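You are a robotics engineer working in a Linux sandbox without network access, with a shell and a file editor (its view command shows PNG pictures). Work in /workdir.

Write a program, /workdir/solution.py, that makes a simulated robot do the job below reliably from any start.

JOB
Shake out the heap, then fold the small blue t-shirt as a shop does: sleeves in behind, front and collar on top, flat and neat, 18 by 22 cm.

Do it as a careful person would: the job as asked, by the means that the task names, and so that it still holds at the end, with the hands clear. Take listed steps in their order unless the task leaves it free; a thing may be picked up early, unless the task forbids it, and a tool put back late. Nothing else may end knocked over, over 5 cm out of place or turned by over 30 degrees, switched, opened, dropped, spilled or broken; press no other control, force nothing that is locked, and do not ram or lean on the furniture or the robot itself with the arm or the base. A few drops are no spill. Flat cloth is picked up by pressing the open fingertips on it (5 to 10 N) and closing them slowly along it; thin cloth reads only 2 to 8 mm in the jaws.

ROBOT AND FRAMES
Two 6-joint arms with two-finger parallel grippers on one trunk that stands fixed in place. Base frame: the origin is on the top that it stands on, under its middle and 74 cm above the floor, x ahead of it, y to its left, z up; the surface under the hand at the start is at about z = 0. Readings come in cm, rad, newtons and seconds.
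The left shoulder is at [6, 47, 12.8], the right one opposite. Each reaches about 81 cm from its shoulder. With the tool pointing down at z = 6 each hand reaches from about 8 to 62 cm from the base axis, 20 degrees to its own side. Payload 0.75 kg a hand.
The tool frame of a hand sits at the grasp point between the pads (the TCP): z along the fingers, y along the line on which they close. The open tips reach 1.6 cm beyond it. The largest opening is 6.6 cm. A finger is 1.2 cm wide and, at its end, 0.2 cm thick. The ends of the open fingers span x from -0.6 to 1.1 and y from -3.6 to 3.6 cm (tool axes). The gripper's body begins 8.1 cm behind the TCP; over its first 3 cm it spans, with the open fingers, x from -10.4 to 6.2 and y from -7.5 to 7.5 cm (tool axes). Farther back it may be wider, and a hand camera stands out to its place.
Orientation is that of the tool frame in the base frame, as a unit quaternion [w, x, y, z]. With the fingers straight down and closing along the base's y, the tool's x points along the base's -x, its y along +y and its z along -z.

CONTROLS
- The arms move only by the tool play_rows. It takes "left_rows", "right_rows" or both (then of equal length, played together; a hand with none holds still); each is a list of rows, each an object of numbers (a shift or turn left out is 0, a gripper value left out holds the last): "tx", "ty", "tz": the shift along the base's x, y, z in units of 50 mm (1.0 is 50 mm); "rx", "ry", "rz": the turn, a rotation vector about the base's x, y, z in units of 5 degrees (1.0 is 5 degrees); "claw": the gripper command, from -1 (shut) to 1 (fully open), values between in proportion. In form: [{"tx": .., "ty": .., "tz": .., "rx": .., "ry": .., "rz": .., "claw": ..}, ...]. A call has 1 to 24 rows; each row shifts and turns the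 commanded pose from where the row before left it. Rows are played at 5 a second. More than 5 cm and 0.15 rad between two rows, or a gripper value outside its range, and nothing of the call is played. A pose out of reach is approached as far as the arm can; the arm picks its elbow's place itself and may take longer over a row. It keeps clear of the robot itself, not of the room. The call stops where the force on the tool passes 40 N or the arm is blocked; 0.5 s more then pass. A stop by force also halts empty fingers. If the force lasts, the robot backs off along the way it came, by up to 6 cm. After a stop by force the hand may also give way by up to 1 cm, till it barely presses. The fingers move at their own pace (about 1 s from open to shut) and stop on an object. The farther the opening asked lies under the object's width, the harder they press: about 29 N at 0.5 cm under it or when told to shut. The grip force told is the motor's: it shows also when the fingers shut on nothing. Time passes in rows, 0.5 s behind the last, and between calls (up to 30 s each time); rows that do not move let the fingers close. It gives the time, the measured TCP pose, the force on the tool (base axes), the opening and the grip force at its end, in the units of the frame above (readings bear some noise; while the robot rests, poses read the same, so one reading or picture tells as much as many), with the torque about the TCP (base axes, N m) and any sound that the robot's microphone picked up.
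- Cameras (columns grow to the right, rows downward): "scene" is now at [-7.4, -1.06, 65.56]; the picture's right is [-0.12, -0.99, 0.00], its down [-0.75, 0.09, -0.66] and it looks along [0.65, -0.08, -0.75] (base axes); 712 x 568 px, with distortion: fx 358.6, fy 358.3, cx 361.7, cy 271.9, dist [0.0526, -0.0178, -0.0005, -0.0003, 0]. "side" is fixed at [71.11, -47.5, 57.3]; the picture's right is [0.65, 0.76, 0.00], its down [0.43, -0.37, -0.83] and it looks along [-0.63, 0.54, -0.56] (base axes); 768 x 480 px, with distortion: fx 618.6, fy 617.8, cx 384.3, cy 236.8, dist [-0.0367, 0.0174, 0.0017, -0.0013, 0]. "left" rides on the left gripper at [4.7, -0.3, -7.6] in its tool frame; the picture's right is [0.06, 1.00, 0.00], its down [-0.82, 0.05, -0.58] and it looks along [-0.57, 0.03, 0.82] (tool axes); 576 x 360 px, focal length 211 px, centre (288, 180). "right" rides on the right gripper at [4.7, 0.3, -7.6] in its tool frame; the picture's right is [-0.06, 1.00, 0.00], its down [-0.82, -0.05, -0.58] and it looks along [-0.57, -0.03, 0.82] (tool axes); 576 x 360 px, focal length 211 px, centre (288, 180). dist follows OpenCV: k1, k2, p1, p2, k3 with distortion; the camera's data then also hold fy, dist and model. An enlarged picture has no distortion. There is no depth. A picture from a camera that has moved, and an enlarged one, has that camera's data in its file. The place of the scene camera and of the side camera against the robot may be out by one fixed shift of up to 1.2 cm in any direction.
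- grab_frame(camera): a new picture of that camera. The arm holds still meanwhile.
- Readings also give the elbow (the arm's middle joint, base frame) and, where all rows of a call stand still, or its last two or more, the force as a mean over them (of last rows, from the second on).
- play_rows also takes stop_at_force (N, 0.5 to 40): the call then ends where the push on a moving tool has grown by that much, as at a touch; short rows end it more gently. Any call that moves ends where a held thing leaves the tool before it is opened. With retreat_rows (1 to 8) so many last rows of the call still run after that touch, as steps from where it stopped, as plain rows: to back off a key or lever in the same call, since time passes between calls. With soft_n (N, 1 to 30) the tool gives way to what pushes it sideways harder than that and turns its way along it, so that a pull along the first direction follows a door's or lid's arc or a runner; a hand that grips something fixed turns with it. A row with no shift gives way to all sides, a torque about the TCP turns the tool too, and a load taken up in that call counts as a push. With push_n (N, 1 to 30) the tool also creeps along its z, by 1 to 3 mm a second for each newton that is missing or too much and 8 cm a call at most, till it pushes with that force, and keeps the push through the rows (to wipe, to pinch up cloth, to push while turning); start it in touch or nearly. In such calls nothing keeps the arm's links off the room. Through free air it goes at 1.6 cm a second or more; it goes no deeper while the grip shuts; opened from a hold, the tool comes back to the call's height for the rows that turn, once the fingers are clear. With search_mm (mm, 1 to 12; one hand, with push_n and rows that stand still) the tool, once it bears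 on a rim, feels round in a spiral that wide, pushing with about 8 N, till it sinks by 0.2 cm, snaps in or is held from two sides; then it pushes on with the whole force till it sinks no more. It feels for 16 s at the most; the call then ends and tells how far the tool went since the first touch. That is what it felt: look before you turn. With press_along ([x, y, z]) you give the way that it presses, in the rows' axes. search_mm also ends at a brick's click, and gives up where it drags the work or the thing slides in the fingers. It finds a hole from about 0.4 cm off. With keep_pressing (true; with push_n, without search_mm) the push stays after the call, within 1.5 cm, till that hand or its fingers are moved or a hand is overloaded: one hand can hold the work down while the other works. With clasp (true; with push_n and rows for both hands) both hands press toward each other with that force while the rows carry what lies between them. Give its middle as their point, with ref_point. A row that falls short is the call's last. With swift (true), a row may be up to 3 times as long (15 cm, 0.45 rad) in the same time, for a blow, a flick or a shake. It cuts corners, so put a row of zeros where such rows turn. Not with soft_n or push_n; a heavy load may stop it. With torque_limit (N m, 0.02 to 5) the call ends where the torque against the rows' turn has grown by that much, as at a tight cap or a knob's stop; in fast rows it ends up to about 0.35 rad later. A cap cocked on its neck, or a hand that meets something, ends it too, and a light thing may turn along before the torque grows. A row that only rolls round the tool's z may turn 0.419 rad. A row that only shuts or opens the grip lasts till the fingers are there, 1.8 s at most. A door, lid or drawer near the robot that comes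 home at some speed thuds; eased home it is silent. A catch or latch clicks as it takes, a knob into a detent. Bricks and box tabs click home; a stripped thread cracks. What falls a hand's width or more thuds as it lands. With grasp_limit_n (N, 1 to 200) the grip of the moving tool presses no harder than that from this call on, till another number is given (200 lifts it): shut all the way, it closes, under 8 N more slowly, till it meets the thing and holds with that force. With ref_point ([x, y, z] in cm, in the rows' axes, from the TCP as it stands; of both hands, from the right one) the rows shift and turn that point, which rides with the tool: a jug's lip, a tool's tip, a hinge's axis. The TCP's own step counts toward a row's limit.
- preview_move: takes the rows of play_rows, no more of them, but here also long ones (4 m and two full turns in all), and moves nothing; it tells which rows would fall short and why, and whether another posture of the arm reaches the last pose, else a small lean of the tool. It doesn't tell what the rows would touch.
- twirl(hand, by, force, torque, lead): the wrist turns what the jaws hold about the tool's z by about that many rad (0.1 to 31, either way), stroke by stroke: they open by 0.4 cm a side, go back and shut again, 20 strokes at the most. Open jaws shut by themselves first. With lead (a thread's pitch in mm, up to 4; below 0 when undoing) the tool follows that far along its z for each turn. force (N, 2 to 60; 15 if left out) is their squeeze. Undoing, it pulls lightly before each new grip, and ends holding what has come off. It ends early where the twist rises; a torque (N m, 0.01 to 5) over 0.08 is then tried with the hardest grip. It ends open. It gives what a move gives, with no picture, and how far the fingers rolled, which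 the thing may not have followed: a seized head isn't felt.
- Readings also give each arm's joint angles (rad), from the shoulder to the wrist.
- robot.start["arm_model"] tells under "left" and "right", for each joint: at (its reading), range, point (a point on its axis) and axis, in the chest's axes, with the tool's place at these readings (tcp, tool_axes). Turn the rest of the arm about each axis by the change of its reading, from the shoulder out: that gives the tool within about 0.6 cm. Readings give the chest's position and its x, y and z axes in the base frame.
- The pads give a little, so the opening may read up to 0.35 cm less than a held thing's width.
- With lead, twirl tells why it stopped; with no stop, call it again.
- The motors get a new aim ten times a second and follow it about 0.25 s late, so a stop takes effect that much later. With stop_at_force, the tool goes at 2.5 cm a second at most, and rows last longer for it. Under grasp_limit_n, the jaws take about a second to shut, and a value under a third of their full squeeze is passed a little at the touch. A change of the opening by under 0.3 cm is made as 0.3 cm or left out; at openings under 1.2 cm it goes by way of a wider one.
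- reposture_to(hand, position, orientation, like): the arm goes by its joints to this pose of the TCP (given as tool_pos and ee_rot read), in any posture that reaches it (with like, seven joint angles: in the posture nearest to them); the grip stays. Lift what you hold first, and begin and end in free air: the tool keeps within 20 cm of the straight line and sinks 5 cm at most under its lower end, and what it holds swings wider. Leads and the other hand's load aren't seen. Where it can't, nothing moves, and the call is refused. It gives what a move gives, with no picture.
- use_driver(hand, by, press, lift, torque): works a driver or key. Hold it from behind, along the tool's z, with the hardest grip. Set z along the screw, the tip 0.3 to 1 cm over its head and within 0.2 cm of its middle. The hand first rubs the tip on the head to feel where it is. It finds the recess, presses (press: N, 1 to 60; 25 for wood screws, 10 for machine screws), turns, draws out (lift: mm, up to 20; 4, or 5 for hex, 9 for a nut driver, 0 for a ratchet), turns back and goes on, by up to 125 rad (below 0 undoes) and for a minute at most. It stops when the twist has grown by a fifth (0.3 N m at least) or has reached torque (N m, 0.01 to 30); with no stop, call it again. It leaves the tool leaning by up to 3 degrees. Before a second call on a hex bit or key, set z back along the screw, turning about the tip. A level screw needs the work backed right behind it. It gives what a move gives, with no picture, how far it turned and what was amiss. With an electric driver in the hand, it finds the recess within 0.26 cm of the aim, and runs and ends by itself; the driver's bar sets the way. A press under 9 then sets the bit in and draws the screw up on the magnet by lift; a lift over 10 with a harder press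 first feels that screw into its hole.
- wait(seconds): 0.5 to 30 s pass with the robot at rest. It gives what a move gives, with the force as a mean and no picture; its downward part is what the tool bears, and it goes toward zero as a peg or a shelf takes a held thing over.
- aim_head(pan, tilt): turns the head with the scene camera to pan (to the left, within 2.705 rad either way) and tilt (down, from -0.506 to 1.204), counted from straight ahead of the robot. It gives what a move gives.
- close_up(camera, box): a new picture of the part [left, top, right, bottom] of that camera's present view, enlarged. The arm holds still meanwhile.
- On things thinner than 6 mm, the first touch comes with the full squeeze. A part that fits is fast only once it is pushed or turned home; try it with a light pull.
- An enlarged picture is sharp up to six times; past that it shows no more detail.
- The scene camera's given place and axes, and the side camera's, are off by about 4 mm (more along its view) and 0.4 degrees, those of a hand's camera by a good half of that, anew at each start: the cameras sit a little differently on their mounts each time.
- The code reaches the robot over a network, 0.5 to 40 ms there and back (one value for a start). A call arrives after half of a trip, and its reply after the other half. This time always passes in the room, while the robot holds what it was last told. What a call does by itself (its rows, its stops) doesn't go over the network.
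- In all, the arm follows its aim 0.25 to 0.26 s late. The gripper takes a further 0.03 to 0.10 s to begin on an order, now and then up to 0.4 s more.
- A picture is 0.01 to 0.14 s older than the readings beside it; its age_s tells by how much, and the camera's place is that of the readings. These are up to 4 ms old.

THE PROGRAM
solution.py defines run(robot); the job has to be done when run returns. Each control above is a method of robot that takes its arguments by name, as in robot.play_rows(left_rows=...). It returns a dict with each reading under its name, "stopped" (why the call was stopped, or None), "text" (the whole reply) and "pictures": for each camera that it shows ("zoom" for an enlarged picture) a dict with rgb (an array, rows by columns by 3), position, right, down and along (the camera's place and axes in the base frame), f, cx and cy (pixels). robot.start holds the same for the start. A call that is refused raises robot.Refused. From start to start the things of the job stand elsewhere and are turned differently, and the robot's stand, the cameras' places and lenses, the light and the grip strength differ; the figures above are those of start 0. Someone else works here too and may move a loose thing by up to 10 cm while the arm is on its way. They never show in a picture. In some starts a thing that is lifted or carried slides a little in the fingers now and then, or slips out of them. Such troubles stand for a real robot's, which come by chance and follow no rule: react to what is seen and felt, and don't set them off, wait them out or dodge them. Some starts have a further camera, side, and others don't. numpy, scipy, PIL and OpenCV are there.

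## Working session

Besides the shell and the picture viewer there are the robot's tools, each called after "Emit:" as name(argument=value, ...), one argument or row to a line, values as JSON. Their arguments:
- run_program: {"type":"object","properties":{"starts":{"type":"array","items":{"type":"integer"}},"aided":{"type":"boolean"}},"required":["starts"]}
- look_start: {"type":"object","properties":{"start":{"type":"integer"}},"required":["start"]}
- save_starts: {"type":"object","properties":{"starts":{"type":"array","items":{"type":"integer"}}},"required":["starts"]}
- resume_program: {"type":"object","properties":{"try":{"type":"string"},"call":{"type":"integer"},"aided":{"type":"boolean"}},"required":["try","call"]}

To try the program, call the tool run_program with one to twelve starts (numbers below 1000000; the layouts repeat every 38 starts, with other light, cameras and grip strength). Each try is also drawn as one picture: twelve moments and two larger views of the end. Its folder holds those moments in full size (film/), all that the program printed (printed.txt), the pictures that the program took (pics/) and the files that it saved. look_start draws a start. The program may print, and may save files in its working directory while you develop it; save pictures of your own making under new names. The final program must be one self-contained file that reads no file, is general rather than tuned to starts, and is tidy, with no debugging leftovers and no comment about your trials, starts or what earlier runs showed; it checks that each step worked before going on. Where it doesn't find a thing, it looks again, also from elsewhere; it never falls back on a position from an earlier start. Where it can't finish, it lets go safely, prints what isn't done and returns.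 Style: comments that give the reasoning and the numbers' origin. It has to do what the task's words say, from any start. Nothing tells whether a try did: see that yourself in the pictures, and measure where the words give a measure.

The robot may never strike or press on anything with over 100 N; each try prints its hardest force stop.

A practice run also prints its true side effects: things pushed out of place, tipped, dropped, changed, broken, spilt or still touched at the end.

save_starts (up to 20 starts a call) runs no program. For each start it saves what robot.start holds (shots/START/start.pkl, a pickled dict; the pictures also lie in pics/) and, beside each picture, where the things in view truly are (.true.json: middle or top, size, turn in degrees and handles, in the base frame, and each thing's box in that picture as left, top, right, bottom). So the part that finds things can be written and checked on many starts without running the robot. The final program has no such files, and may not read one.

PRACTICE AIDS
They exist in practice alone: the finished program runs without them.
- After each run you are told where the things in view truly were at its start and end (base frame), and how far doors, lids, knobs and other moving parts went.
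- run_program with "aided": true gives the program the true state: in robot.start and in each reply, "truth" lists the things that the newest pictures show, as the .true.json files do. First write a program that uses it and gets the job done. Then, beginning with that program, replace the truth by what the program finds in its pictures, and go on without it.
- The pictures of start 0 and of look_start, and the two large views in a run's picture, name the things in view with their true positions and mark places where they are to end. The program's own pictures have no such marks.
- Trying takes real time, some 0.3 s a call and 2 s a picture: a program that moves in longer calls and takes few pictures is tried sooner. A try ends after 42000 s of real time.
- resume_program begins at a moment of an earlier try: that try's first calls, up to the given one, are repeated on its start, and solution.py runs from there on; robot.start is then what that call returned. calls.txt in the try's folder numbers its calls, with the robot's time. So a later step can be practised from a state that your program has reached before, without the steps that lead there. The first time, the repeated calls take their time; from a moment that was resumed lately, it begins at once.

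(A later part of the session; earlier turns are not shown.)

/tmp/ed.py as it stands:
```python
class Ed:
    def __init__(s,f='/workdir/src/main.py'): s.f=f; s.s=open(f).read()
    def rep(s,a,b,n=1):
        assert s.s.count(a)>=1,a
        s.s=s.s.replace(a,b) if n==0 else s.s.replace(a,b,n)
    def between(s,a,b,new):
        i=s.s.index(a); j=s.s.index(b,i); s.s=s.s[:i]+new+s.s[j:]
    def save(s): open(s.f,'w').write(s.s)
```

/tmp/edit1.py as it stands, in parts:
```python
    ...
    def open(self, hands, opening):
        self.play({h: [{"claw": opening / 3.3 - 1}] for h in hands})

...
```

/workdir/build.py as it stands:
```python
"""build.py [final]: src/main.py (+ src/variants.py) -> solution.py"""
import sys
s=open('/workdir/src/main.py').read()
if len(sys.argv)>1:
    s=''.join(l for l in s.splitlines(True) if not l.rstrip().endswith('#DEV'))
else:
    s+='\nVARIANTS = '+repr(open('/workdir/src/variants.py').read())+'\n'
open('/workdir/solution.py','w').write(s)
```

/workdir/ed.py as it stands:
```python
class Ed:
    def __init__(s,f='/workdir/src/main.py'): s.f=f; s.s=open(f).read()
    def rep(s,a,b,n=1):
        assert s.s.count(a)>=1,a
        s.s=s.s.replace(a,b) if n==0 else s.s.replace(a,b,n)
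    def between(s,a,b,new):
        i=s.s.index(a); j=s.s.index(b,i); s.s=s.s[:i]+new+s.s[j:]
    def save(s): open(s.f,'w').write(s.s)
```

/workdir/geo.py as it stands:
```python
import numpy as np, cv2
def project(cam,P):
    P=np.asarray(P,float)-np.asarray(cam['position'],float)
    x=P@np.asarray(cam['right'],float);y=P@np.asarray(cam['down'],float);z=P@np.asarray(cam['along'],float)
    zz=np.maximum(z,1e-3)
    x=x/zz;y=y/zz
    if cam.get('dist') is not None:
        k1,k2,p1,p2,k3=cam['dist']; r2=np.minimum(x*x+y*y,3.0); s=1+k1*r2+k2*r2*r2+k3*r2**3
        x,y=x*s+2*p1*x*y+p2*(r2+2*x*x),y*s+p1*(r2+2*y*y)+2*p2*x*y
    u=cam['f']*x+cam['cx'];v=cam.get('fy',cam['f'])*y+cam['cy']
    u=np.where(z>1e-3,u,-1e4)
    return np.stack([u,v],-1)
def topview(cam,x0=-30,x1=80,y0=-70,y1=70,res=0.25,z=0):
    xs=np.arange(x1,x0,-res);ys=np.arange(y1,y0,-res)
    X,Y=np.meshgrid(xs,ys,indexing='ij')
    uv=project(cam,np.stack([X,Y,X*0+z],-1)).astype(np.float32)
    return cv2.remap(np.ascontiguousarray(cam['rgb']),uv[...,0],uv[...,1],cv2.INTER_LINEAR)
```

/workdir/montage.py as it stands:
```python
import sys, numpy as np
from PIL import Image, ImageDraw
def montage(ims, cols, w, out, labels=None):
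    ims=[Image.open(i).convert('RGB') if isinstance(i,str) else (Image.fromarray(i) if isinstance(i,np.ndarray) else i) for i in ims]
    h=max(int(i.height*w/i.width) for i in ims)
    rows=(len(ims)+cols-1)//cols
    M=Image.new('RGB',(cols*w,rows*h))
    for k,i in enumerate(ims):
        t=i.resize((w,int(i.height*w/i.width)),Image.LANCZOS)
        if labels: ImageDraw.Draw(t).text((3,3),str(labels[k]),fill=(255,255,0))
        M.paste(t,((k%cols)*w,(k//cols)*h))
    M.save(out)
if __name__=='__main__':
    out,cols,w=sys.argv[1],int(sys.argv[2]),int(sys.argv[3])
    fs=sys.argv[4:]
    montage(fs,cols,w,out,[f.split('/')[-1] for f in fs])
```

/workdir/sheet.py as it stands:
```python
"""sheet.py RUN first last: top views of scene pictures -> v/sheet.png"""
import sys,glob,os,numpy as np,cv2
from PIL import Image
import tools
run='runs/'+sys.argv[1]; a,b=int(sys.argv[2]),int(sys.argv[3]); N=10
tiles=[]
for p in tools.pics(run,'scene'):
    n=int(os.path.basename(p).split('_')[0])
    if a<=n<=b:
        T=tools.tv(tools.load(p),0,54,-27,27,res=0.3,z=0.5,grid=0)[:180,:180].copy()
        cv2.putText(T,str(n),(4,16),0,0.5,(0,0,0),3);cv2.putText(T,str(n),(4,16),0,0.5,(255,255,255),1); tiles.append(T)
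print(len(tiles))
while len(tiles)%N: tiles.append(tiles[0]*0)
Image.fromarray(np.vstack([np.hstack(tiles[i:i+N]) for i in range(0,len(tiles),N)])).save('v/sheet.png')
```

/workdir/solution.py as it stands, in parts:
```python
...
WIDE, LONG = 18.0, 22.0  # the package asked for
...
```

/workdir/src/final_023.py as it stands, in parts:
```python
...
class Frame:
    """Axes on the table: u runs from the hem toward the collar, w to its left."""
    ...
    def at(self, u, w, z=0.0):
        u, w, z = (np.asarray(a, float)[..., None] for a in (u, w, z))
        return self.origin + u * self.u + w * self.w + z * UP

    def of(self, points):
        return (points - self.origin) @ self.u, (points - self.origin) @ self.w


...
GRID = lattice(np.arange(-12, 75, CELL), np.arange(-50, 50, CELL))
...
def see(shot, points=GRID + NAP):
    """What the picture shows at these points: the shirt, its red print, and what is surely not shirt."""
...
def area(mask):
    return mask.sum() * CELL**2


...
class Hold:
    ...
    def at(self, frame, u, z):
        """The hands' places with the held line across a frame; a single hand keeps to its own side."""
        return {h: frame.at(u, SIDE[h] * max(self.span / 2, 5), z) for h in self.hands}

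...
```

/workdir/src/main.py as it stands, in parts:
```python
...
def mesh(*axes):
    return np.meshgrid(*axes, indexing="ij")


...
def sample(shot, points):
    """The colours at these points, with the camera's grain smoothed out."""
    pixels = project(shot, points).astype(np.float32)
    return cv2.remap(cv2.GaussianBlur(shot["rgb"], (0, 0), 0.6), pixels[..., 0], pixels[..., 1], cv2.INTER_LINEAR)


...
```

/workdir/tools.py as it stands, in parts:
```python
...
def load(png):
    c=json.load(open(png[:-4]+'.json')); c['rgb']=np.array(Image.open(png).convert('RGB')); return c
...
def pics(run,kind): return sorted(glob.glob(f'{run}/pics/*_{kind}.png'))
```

View /workdir/v/sheet.png

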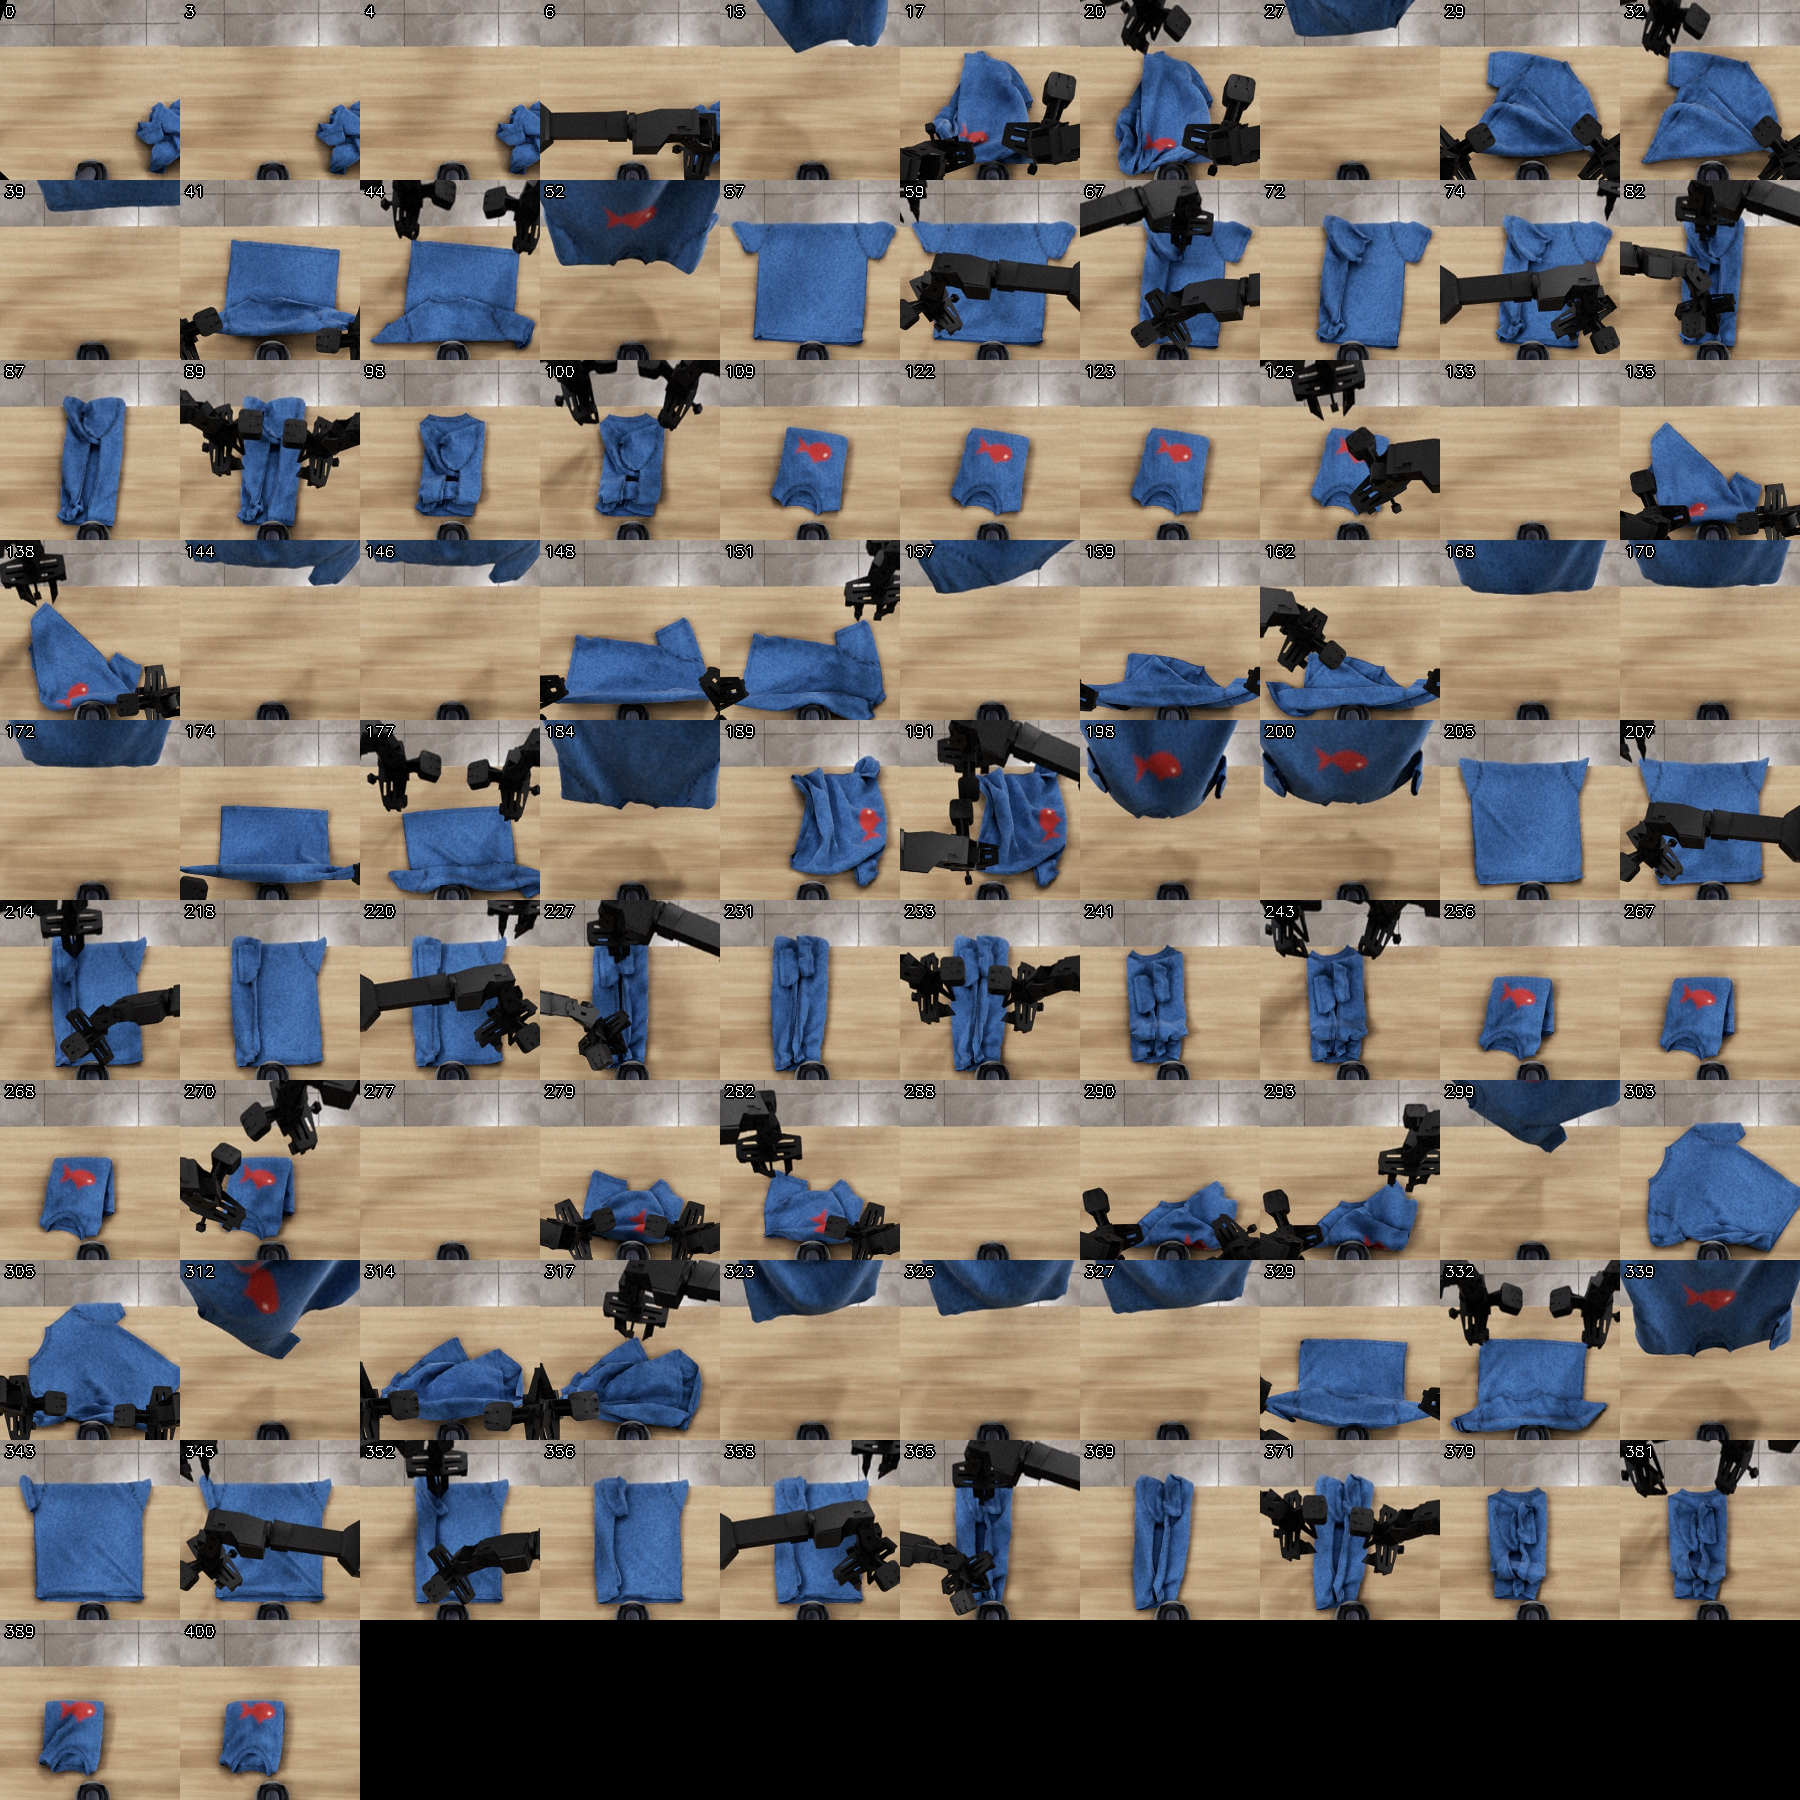

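```bash
cd /workdir && cat > pk.py <<'EOF'
"""collect the pictures in which a package was judged, and measure them"""
import sys,glob,os,pickle,numpy as np,cv2,importlib.util
import tools
sp=importlib.util.spec_from_file_location('S','/workdir/src/final_023.py'); S=importlib.util.module_from_spec(sp); sp.loader.exec_module(S)
def cam_of(p):
    cam=tools.load(p)
    for k in ('position','right','down','along'): cam[k]=np.array(cam[k],float)
    return cam
def measure(cam):
    v=S.see(cam,S.GRID+1.5*S.UP); P=S.GRID[v.cloth]
    if len(P)<100: return None
    frames=[S.Frame((0,0),a) for a in np.radians(np.arange(-20,21,2))]
    boxes=[np.percentile(f.of(P),[.5,99.5],axis=1) for f in frames]
    f,b=min(zip(frames,boxes),key=lambda b:np.ptp(b[1],axis=0).prod())
    l,w=np.ptp(b,axis=0)/.99
    return S.Frame(f.at(*b.mean(0)),f.angle),w,l,S.area(v.cloth)/w/l,S.area(v.front)
if __name__=='__main__':
    out=[]
    for p in ['runs/023_start2012/pics/112_scene.png','runs/023_start2013/pics/122_scene.png','runs/023_start2013/pics/267_scene.png']+[tools.pics(r,'scene')[-1] for pre in ('017','018','019','020','021','022','023') for r in sorted(glob.glob(f'runs/{pre}_start*'))]:
        m=measure(cam_of(p))
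        if m and m[4]>15 and m[1]<24 and m[2]<27: out.append((p,m[0].origin,m[0].angle)+m[1:])
    pickle.dump(out,open('v/pk.pkl','wb'))
    for o in out[:3]: print(o[0],np.round(o[3:],2))
    print(len(out), np.round(np.sort([o[5] for o in out]),3))
EOF
python3 pk.py
```

```text
runs/023_start2012/pics/112_scene.png [20.08 22.3   0.91 33.8 ]
runs/023_start2013/pics/122_scene.png [19.8  23.23  0.94 36.44]
runs/023_start2013/pics/267_scene.png [20.01 23.4   0.89 34.08]
75 [0.882 0.892 0.892 0.897 0.906 0.907 0.912 0.917 0.918 0.919 0.921 0.923
 0.923 0.924 0.927 0.929 0.929 0.934 0.934 0.935 0.938 0.941 0.945 0.947
 0.947 0.948 0.948 0.948 0.949 0.949 0.951 0.952 0.952 0.955 0.955 0.957
 0.957 0.958 0.958 0.959 0.959 0.96  0.96  0.961 0.961 0.961 0.962 0.963
 0.964 0.964 0.964 0.965 0.966 0.966 0.966 0.967 0.967 0.967 0.967 0.968
 0.968 0.969 0.971 0.972 0.973 0.973 0.973 0.973 0.973 0.975 0.975 0.975
 0.976 0.977 0.978]
```

```bash
cd /workdir && cat > pk2.py <<'EOF'
import pickle,numpy as np,cv2
from scipy import ndimage
from PIL import Image
from pk import S,cam_of
out=pickle.load(open('v/pk.pkl','rb')); rows=[]
for p,o,a,w,l,fill,red in out:
    cam=cam_of(p); f=S.Frame(o,a); v=S.see(cam,S.GRID+1.5*S.UP)
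    col=S.sample(cam,S.GRID+1.5*S.UP).astype(float)
    g=ndimage.gaussian_gradient_magnitude(np.log(col.sum(-1)+30),1.5)/S.CELL
    us,ws=f.of(S.GRID)
    chest=(abs(ws)<w/2-2.5)&(us>-l/2+8)&(us<l/2-2)&~ndimage.binary_dilation(ndimage.binary_fill_holes(v.front),iterations=6)
    sc=np.percentile(g[chest],95)
    U,W=S.mesh(np.arange(13,-13,-.16),np.arange(11,-11,-.16)); T=S.sample(cam,f.at(U,W,1.5)).copy()
    for k,t in enumerate((p[5:8]+'/'+p[14:18].strip('/p'),f'{sc:.2f} f{fill:.3f}')):
        cv2.putText(T,t,(2,10+148*k),0,0.4,(0,0,0),2);cv2.putText(T,t,(2,10+148*k),0,0.4,(255,255,255),1)
    rows.append((sc,T))
rows.sort(key=lambda r:-r[0]); T=[r[1] for r in rows]; N=13
while len(T)%N: T.append(T[0]*0)
Image.fromarray(np.vstack([np.hstack(T[i:i+N]) for i in range(0,len(T),N)])).save('v/a.png')
EOF
python3 pk2.py
```

```text
(no output)
```

View /workdir/v/a.png

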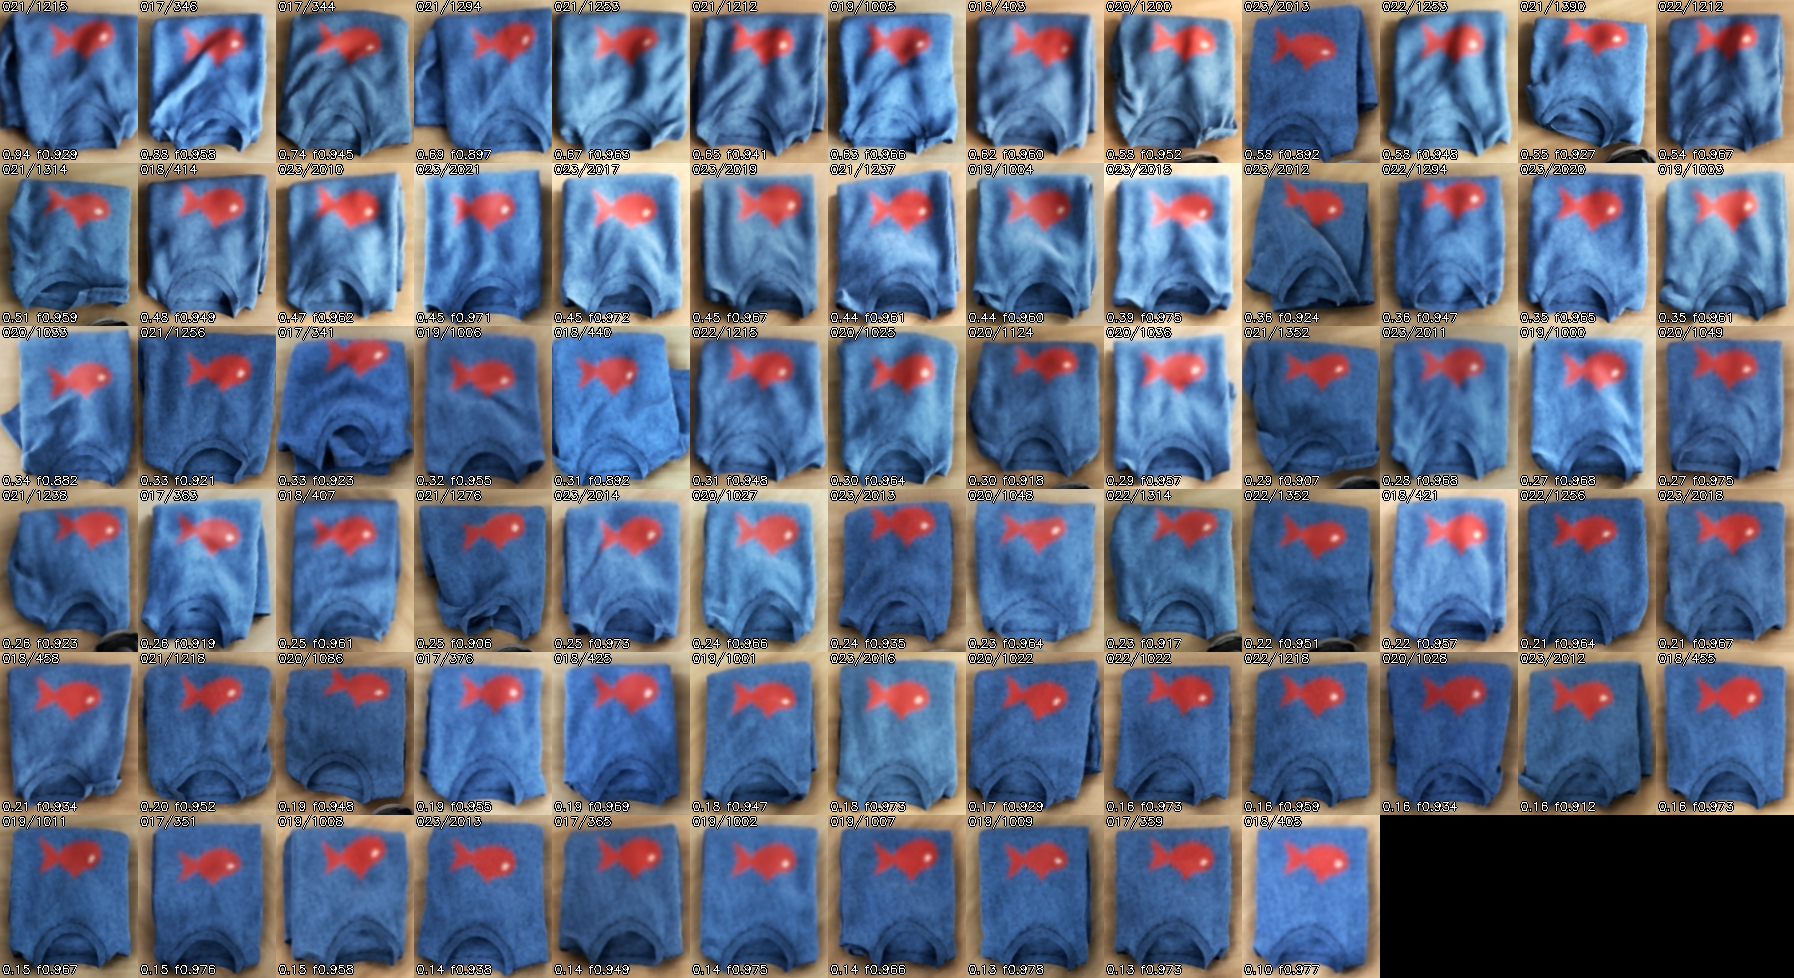

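```bash
cd /workdir && python3 - <<'EOF'
from ed import Ed
e=Ed()
e.rep('''        """What is wrong with the package. The bounds widen with each one, as folding anew has its own risks."""''',
      '''        """What is wrong with the package."""''')
e.rep('''        ease = 1 + 0.3 * self.packages
        self.packages, self.flings = self.packages + 1, 0
        off = max(abs(width - WIDE), abs(length - LONG))
        # The collar's notch and the sloping shoulders leave some 4 % of the rectangle empty.
        checks = {f"it measures {width:.1f} by {length:.1f} cm": off < 1.5 * ease,
                  "its outline is not square": area(view.cloth) / (width * length) > 1 - 0.07 * ease,
''','''        # Folding anew has its own risks, so a shirt that has been through it may be off by a tenth of its size.
        off, bound = max(abs(width - WIDE), abs(length - LONG)), 2.0 if self.packages else 1.5
        self.packages, self.flings = self.packages + 1, 0
        # The collar's notch and the sloping shoulders leave some 4 % of the rectangle empty, a skewed half twice that.
        checks = {f"it measures {width:.1f} by {length:.1f} cm": off < bound,
                  "its outline is not square": area(view.cloth) / (width * length) > 0.93,
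''')
e.save()
EOF
python3 build.py && P=runs/010_start119/pics; timeout 500 python3 fake.py $P/004_scene.png $P/101_scene.png $P/106_scene.png $P/121_scene.png $P/138_scene.png $P/153_scene.png -- $P/101_scene.png 2>&1 | tail -2; grep -E "Traceback|RESULT|FLAWS" /tmp/log.txt | tail -3
python3 build.py final && python3 -m py_compile solution.py && grep -cE "LOG|zoom|DEV|\bV\b|self\.n\b" solution.py; awk 'length>120' solution.py | wc -l; diff src/final_023.py solution.py
```

```text
Not done: it measures 20.8 by 20.4 cm.
RESULT 20.83 20.44 fill 0.94 fish 38.56 post 7.6
FLAWS ['it measures 20.8 by 20.4 cm']
0
0
1260c1260
<         """What is wrong with the package. The bounds widen with each one, as folding anew has its own risks."""
---
>         """What is wrong with the package."""
1262c1262,1263
<         ease = 1 + 0.3 * self.packages
---
>         # Folding anew has its own risks, so a shirt that has been through it may be off by a tenth of its size.
>         off, bound = max(abs(width - WIDE), abs(length - LONG)), 2.0 if self.packages else 1.5
1264,1267c1265,1267
<         off = max(abs(width - WIDE), abs(length - LONG))
<         # The collar's notch and the sloping shoulders leave some 4 % of the rectangle empty.
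<         checks = {f"it measures {width:.1f} by {length:.1f} cm": off < 1.5 * ease,
<                   "its outline is not square": area(view.cloth) / (width * length) > 1 - 0.07 * ease,
---
>         # The collar's notch and the sloping shoulders leave some 4 % of the rectangle empty, a skewed half twice that.
>         checks = {f"it measures {width:.1f} by {length:.1f} cm": off < bound,
>                   "its outline is not square": area(view.cloth) / (width * length) > 0.93,
```

Emit:
run_program(
  starts=[2034,2035,2036,2037,2038,2039,2040,2041,2042,2043,2044,2045],
  aided=false,
)

```text
start 2034: the program ran to its end; ended at 288 s after 194 calls; force stops 0; side effects: none; picture: runs/024_start2034/film.png
truly, at the start (base frame, cm): small blue t-shirt middle [41.9, -8.5, 2.8], its own corners (two of the hem, then the upper outer ends) [[47.2, -4.6, 0.2], [38.5, -1.6, 0.2], [34.5, -2.4, 0.1], [51.2, -10.0, 0.1]], the middle of its top edge [34.3, -15.3, 0.2], 21% lying open
truly, at the end (base frame, cm): small blue t-shirt middle [22.3, -1.4, 1.5], its own corners (two of the hem, then the upper outer ends) [[11.8, -1.0, 0.3], [15.3, -0.2, 1.2], [24.0, 3.1, 1.0], [24.8, -1.0, 0.7]], the middle of its top edge [11.5, -1.9, 1.4], 26% lying open
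The shirt is shaken out and folded.

start 2035: the program ran to its end; ended at 349 s after 232 calls; force stops 0; side effects: none; picture: runs/024_start2035/film.png
truly, at the start (base frame, cm): small blue t-shirt middle [28.9, 4.3, 2.8], its own corners (two of the hem, then the upper outer ends) [[35.5, 4.9, 0.2], [29.7, 12.0, 0.2], [25.9, 13.5, 0.1], [35.9, -1.8, 0.1]], the middle of its top edge [18.9, 2.7, 0.2], 20% lying open
truly, at the end (base frame, cm): small blue t-shirt middle [22.4, -2.2, 1.2], its own corners (two of the hem, then the upper outer ends) [[16.9, -5.2, 1.2], [14.7, -1.8, 1.8], [18.3, -4.4, 2.3], [20.2, 1.9, 1.6]], the middle of its top edge [11.5, -2.5, 0.2], 29% lying open
The shirt is shaken out and folded.

start 2036: the program ran to its end; ended at 558 s after 409 calls; force stops 0; side effects: none; picture: runs/024_start2036/film.png
truly, at the start (base frame, cm): small blue t-shirt middle [14.7, -20.7, 2.8], its own corners (two of the hem, then the upper outer ends) [[21.2, -20.0, 0.2], [15.3, -13.0, 0.2], [11.5, -11.6, 0.1], [21.8, -26.7, 0.1]], the middle of its top edge [4.6, -22.5, 0.2], 20% lying open
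truly, at the end (base frame, cm): small blue t-shirt middle [21.6, -0.2, 1.8], its own corners (two of the hem, then the upper outer ends) [[22.1, 0.7, 1.0], [25.9, 1.0, 1.6], [22.1, 3.5, 1.8], [27.2, -6.4, 1.3]], the middle of its top edge [9.4, -2.2, 0.2], 26% lying open
The shirt is shaken out and folded.

start 2037: the program ran to its end; ended at 163 s after 104 calls; force stops 0; side effects: none; picture: runs/024_start2037/film.png
truly, at the start (base frame, cm): small blue t-shirt middle [22.0, -28.5, 2.8], its own corners (two of the hem, then the upper outer ends) [[27.6, -31.7, 0.2], [27.0, -22.6, 0.2], [24.8, -19.2, 0.1], [24.2, -37.5, 0.1]], the middle of its top edge [12.8, -24.0, 0.2], 20% lying open
truly, at the end (base frame, cm): small blue t-shirt middle [24.4, 1.6, 1.3], its own corners (two of the hem, then the upper outer ends) [[15.1, 3.3, 1.5], [15.6, 4.5, 1.5], [23.4, 1.3, 0.8], [25.8, 0.1, 0.9]], the middle of its top edge [13.7, 1.8, 0.9], 27% lying open
The shirt is shaken out and folded.

start 2038: the program ran to its end; ended at 123 s after 82 calls; force stops 0; side effects: none; picture: runs/024_start2038/film.png
truly, at the start (base frame, cm): small blue t-shirt middle [39.3, -11.7, 2.8], its own corners (two of the hem, then the upper outer ends) [[44.7, -7.9, 0.2], [36.1, -4.6, 0.2], [32.1, -5.2, 0.1], [48.4, -13.5, 0.1]], the middle of its top edge [31.4, -18.1, 0.2], 21% lying open
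truly, at the end (base frame, cm): small blue t-shirt middle [23.2, -3.3, 1.3], its own corners (two of the hem, then the upper outer ends) [[16.5, -4.0, 1.4], [15.4, -1.7, 1.3], [21.7, 0.1, 1.0], [22.6, -3.0, 0.5]], the middle of its top edge [11.9, -3.7, 0.2], 29% lying open
The shirt is shaken out and folded.

start 2039: the program ran to its end; ended at 228 s after 151 calls; force stops 0; side effects: none; picture: runs/024_start2039/film.png
truly, at the start (base frame, cm): small blue t-shirt middle [31.9, -8.1, 2.8], its own corners (two of the hem, then the upper outer ends) [[38.0, -5.7, 0.2], [30.4, -0.5, 0.2], [26.4, -0.1, 0.1], [40.3, -12.0, 0.1]], the middle of its top edge [22.7, -12.5, 0.2], 20% lying open
truly, at the end (base frame, cm): small blue t-shirt middle [22.1, -3.6, 1.3], its own corners (two of the hem, then the upper outer ends) [[16.0, -3.5, 1.5], [15.2, -3.3, 0.9], [18.0, -7.0, 2.5], [23.3, -11.6, 1.8]], the middle of its top edge [10.4, -2.6, 0.2], 28% lying open
The shirt is shaken out and folded.

start 2040: the program ran to its end; ended at 179 s after 129 calls; force stops 0; side effects: none; picture: runs/024_start2040/film.png
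truly, at the start (base frame, cm): small blue t-shirt middle [39.9, -2.2, 2.8], its own corners (two of the hem, then the upper outer ends) [[45.2, 1.7, 0.2], [36.5, 4.7, 0.2], [32.5, 4.0, 0.1], [49.1, -3.8, 0.1]], the middle of its top edge [32.2, -8.9, 0.2], 20% lying open
truly, at the end (base frame, cm): small blue t-shirt middle [23.0, -4.4, 1.4], its own corners (two of the hem, then the upper outer ends) [[14.3, -7.2, 2.2], [15.8, -2.0, 0.7], [19.6, -4.0, 0.5], [25.1, -4.5, 0.9]], the middle of its top edge [12.4, -4.6, 0.2], 27% lying open
The shirt is shaken out and folded.

start 2041: the program ran to its end; ended at 170 s after 113 calls; force stops 0; side effects: none; picture: runs/024_start2041/film.png
truly, at the start (base frame, cm): small blue t-shirt middle [18.4, -12.8, 2.8], its own corners (two of the hem, then the upper outer ends) [[19.9, -19.2, 0.2], [26.1, -12.4, 0.2], [27.0, -8.4, 0.1], [13.3, -20.7, 0.1]], the middle of its top edge [15.3, -3.1, 0.2], 21% lying open
truly, at the end (base frame, cm): small blue t-shirt middle [22.6, 4.6, 1.3], its own corners (two of the hem, then the upper outer ends) [[15.5, 2.0, 1.1], [14.6, 8.2, 1.4], [17.8, 0.2, 2.3], [22.3, 7.9, 1.1]], the middle of its top edge [11.3, 2.4, 0.3], 28% lying open
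The shirt is shaken out and folded.

start 2042: the program ran to its end; ended at 190 s after 130 calls; force stops 0; side effects: none; picture: runs/024_start2042/film.png
truly, at the start (base frame, cm): small blue t-shirt middle [37.0, -2.1, 2.8], its own corners (two of the hem, then the upper outer ends) [[40.9, 3.2, 0.2], [31.7, 3.7, 0.2], [28.1, 1.8, 0.1], [46.2, -1.0, 0.1]], the middle of its top edge [31.4, -10.6, 0.2], 21% lying open
truly, at the end (base frame, cm): small blue t-shirt middle [22.3, -3.2, 1.3], its own corners (two of the hem, then the upper outer ends) [[15.9, -5.9, 0.7], [15.4, -2.0, 1.2], [16.7, -4.8, 1.2], [20.1, -2.7, 0.4]], the middle of its top edge [10.9, -1.8, 0.2], 29% lying open
The shirt is shaken out and folded.

start 2043: the program ran to its end; ended at 150 s after 98 calls; force stops 0; side effects: none; picture: runs/024_start2043/film.png
truly, at the start (base frame, cm): small blue t-shirt middle [23.9, -18.7, 2.8], its own corners (two of the hem, then the upper outer ends) [[30.0, -21.3, 0.2], [28.2, -12.2, 0.2], [25.5, -9.2, 0.1], [27.3, -27.4, 0.1]], the middle of its top edge [14.3, -15.5, 0.2], 20% lying open
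truly, at the end (base frame, cm): small blue t-shirt middle [20.9, 0.0, 1.4], its own corners (two of the hem, then the upper outer ends) [[14.0, 3.9, 0.6], [15.2, 7.4, 0.9], [17.4, -4.0, 1.5], [19.2, -1.4, 0.9]], the middle of its top edge [9.5, 1.9, 0.2], 28% lying open
The shirt is shaken out and folded.

start 2044: the program ran to its end; ended at 139 s after 99 calls; force stops 0; side effects: none; picture: runs/024_start2044/film.png
truly, at the start (base frame, cm): small blue t-shirt middle [25.7, -0.8, 2.8], its own corners (two of the hem, then the upper outer ends) [[31.0, 3.1, 0.2], [22.4, 6.3, 0.2], [18.4, 5.6, 0.1], [34.9, -2.4, 0.1]], the middle of its top edge [17.9, -7.3, 0.2], 20% lying open
truly, at the end (base frame, cm): small blue t-shirt middle [19.7, 0.0, 1.5], its own corners (two of the hem, then the upper outer ends) [[15.6, -1.8, 0.8], [11.2, 2.5, 1.0], [21.1, 4.1, 0.9], [19.9, -0.5, 0.6]], the middle of its top edge [8.6, 0.8, 0.2], 28% lying open
The shirt is shaken out and folded.

start 2045: the program ran to its end; ended at 145 s after 98 calls; force stops 0; side effects: none; picture: runs/024_start2045/film.png
truly, at the start (base frame, cm): small blue t-shirt middle [16.1, -16.6, 2.8], its own corners (two of the hem, then the upper outer ends) [[17.1, -23.0, 0.2], [23.8, -16.8, 0.2], [25.0, -12.9, 0.1], [10.5, -24.0, 0.1]], the middle of its top edge [13.7, -6.6, 0.2], 20% lying open
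truly, at the end (base frame, cm): small blue t-shirt middle [22.7, 3.6, 1.3], its own corners (two of the hem, then the upper outer ends) [[14.9, 0.7, 0.6], [16.0, 6.1, 1.9], [20.8, 2.0, 1.2], [21.2, 7.6, 1.3]], the middle of its top edge [11.7, 0.8, 0.2], 28% lying open
The shirt is shaken out and folded.
```

```bash
cd /workdir && cmp solution.py runs/024_start2045/solution.py && echo "solution.py is the one that ran" && cp solution.py src/final_024.py && cp src/main.py src/main_024.py && python3 fin.py 024
```

```text
solution.py is the one that ran
2034 17.8x20.9 fill 0.96 red 33
2035 19.8x22.1 fill 0.94 red 35
2036 17.1x21.9 fill 0.97 red 31
2037 18.8x21.1 fill 0.97 red 31
2038 18.9x22.5 fill 0.97 red 34
2039 17.8x22.8 fill 0.97 red 34
2040 18.3x21.6 fill 0.97 red 33
2041 18.7x22.3 fill 0.97 red 35
2042 19.3x22.4 fill 0.94 red 33
2043 18.6x22.8 fill 0.95 red 35
2044 19.2x21.9 fill 0.96 red 33
2045 18.8x22.7 fill 0.95 red 37
```

View /workdir/v/fin.png

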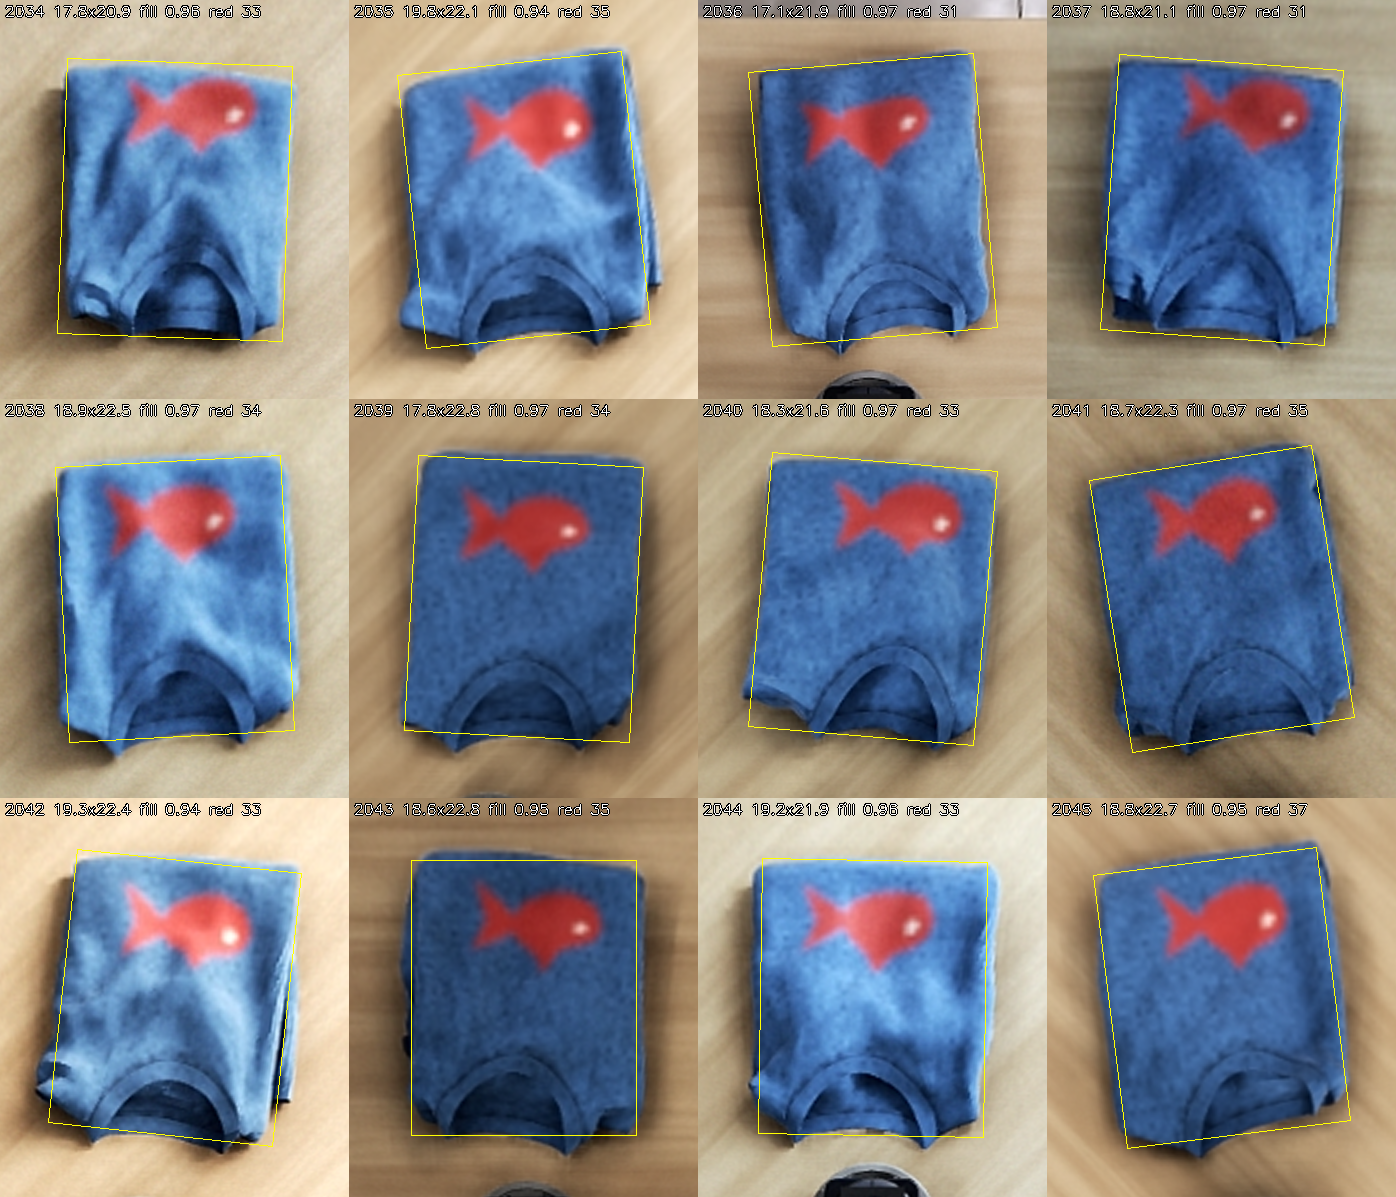

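```bash
cd /workdir && for s in 2034 2035 2036 2039; do python3 sheet.py 024_start$s 0 999; cp v/sheet.png v/sheet_$s.png; done; python3 - <<'EOF'
from PIL import Image
import numpy as np
a=[np.array(Image.open(f'/workdir/v/sheet_{s}.png')) for s in (2034,2039)]
Image.fromarray(np.vstack([a[0],np.full((12,a[0].shape[1],3),255,np.uint8),a[1]])).save('/workdir/v/a.png')
EOF
cat runs/024_start*/calls.txt | awk '{$1="";$2="";$3="";print}' | sort | uniq -c
```

```text
47
60
109
40
     12    aim_head
    682    grab_frame
   1063    play_rows
     82    wait
```

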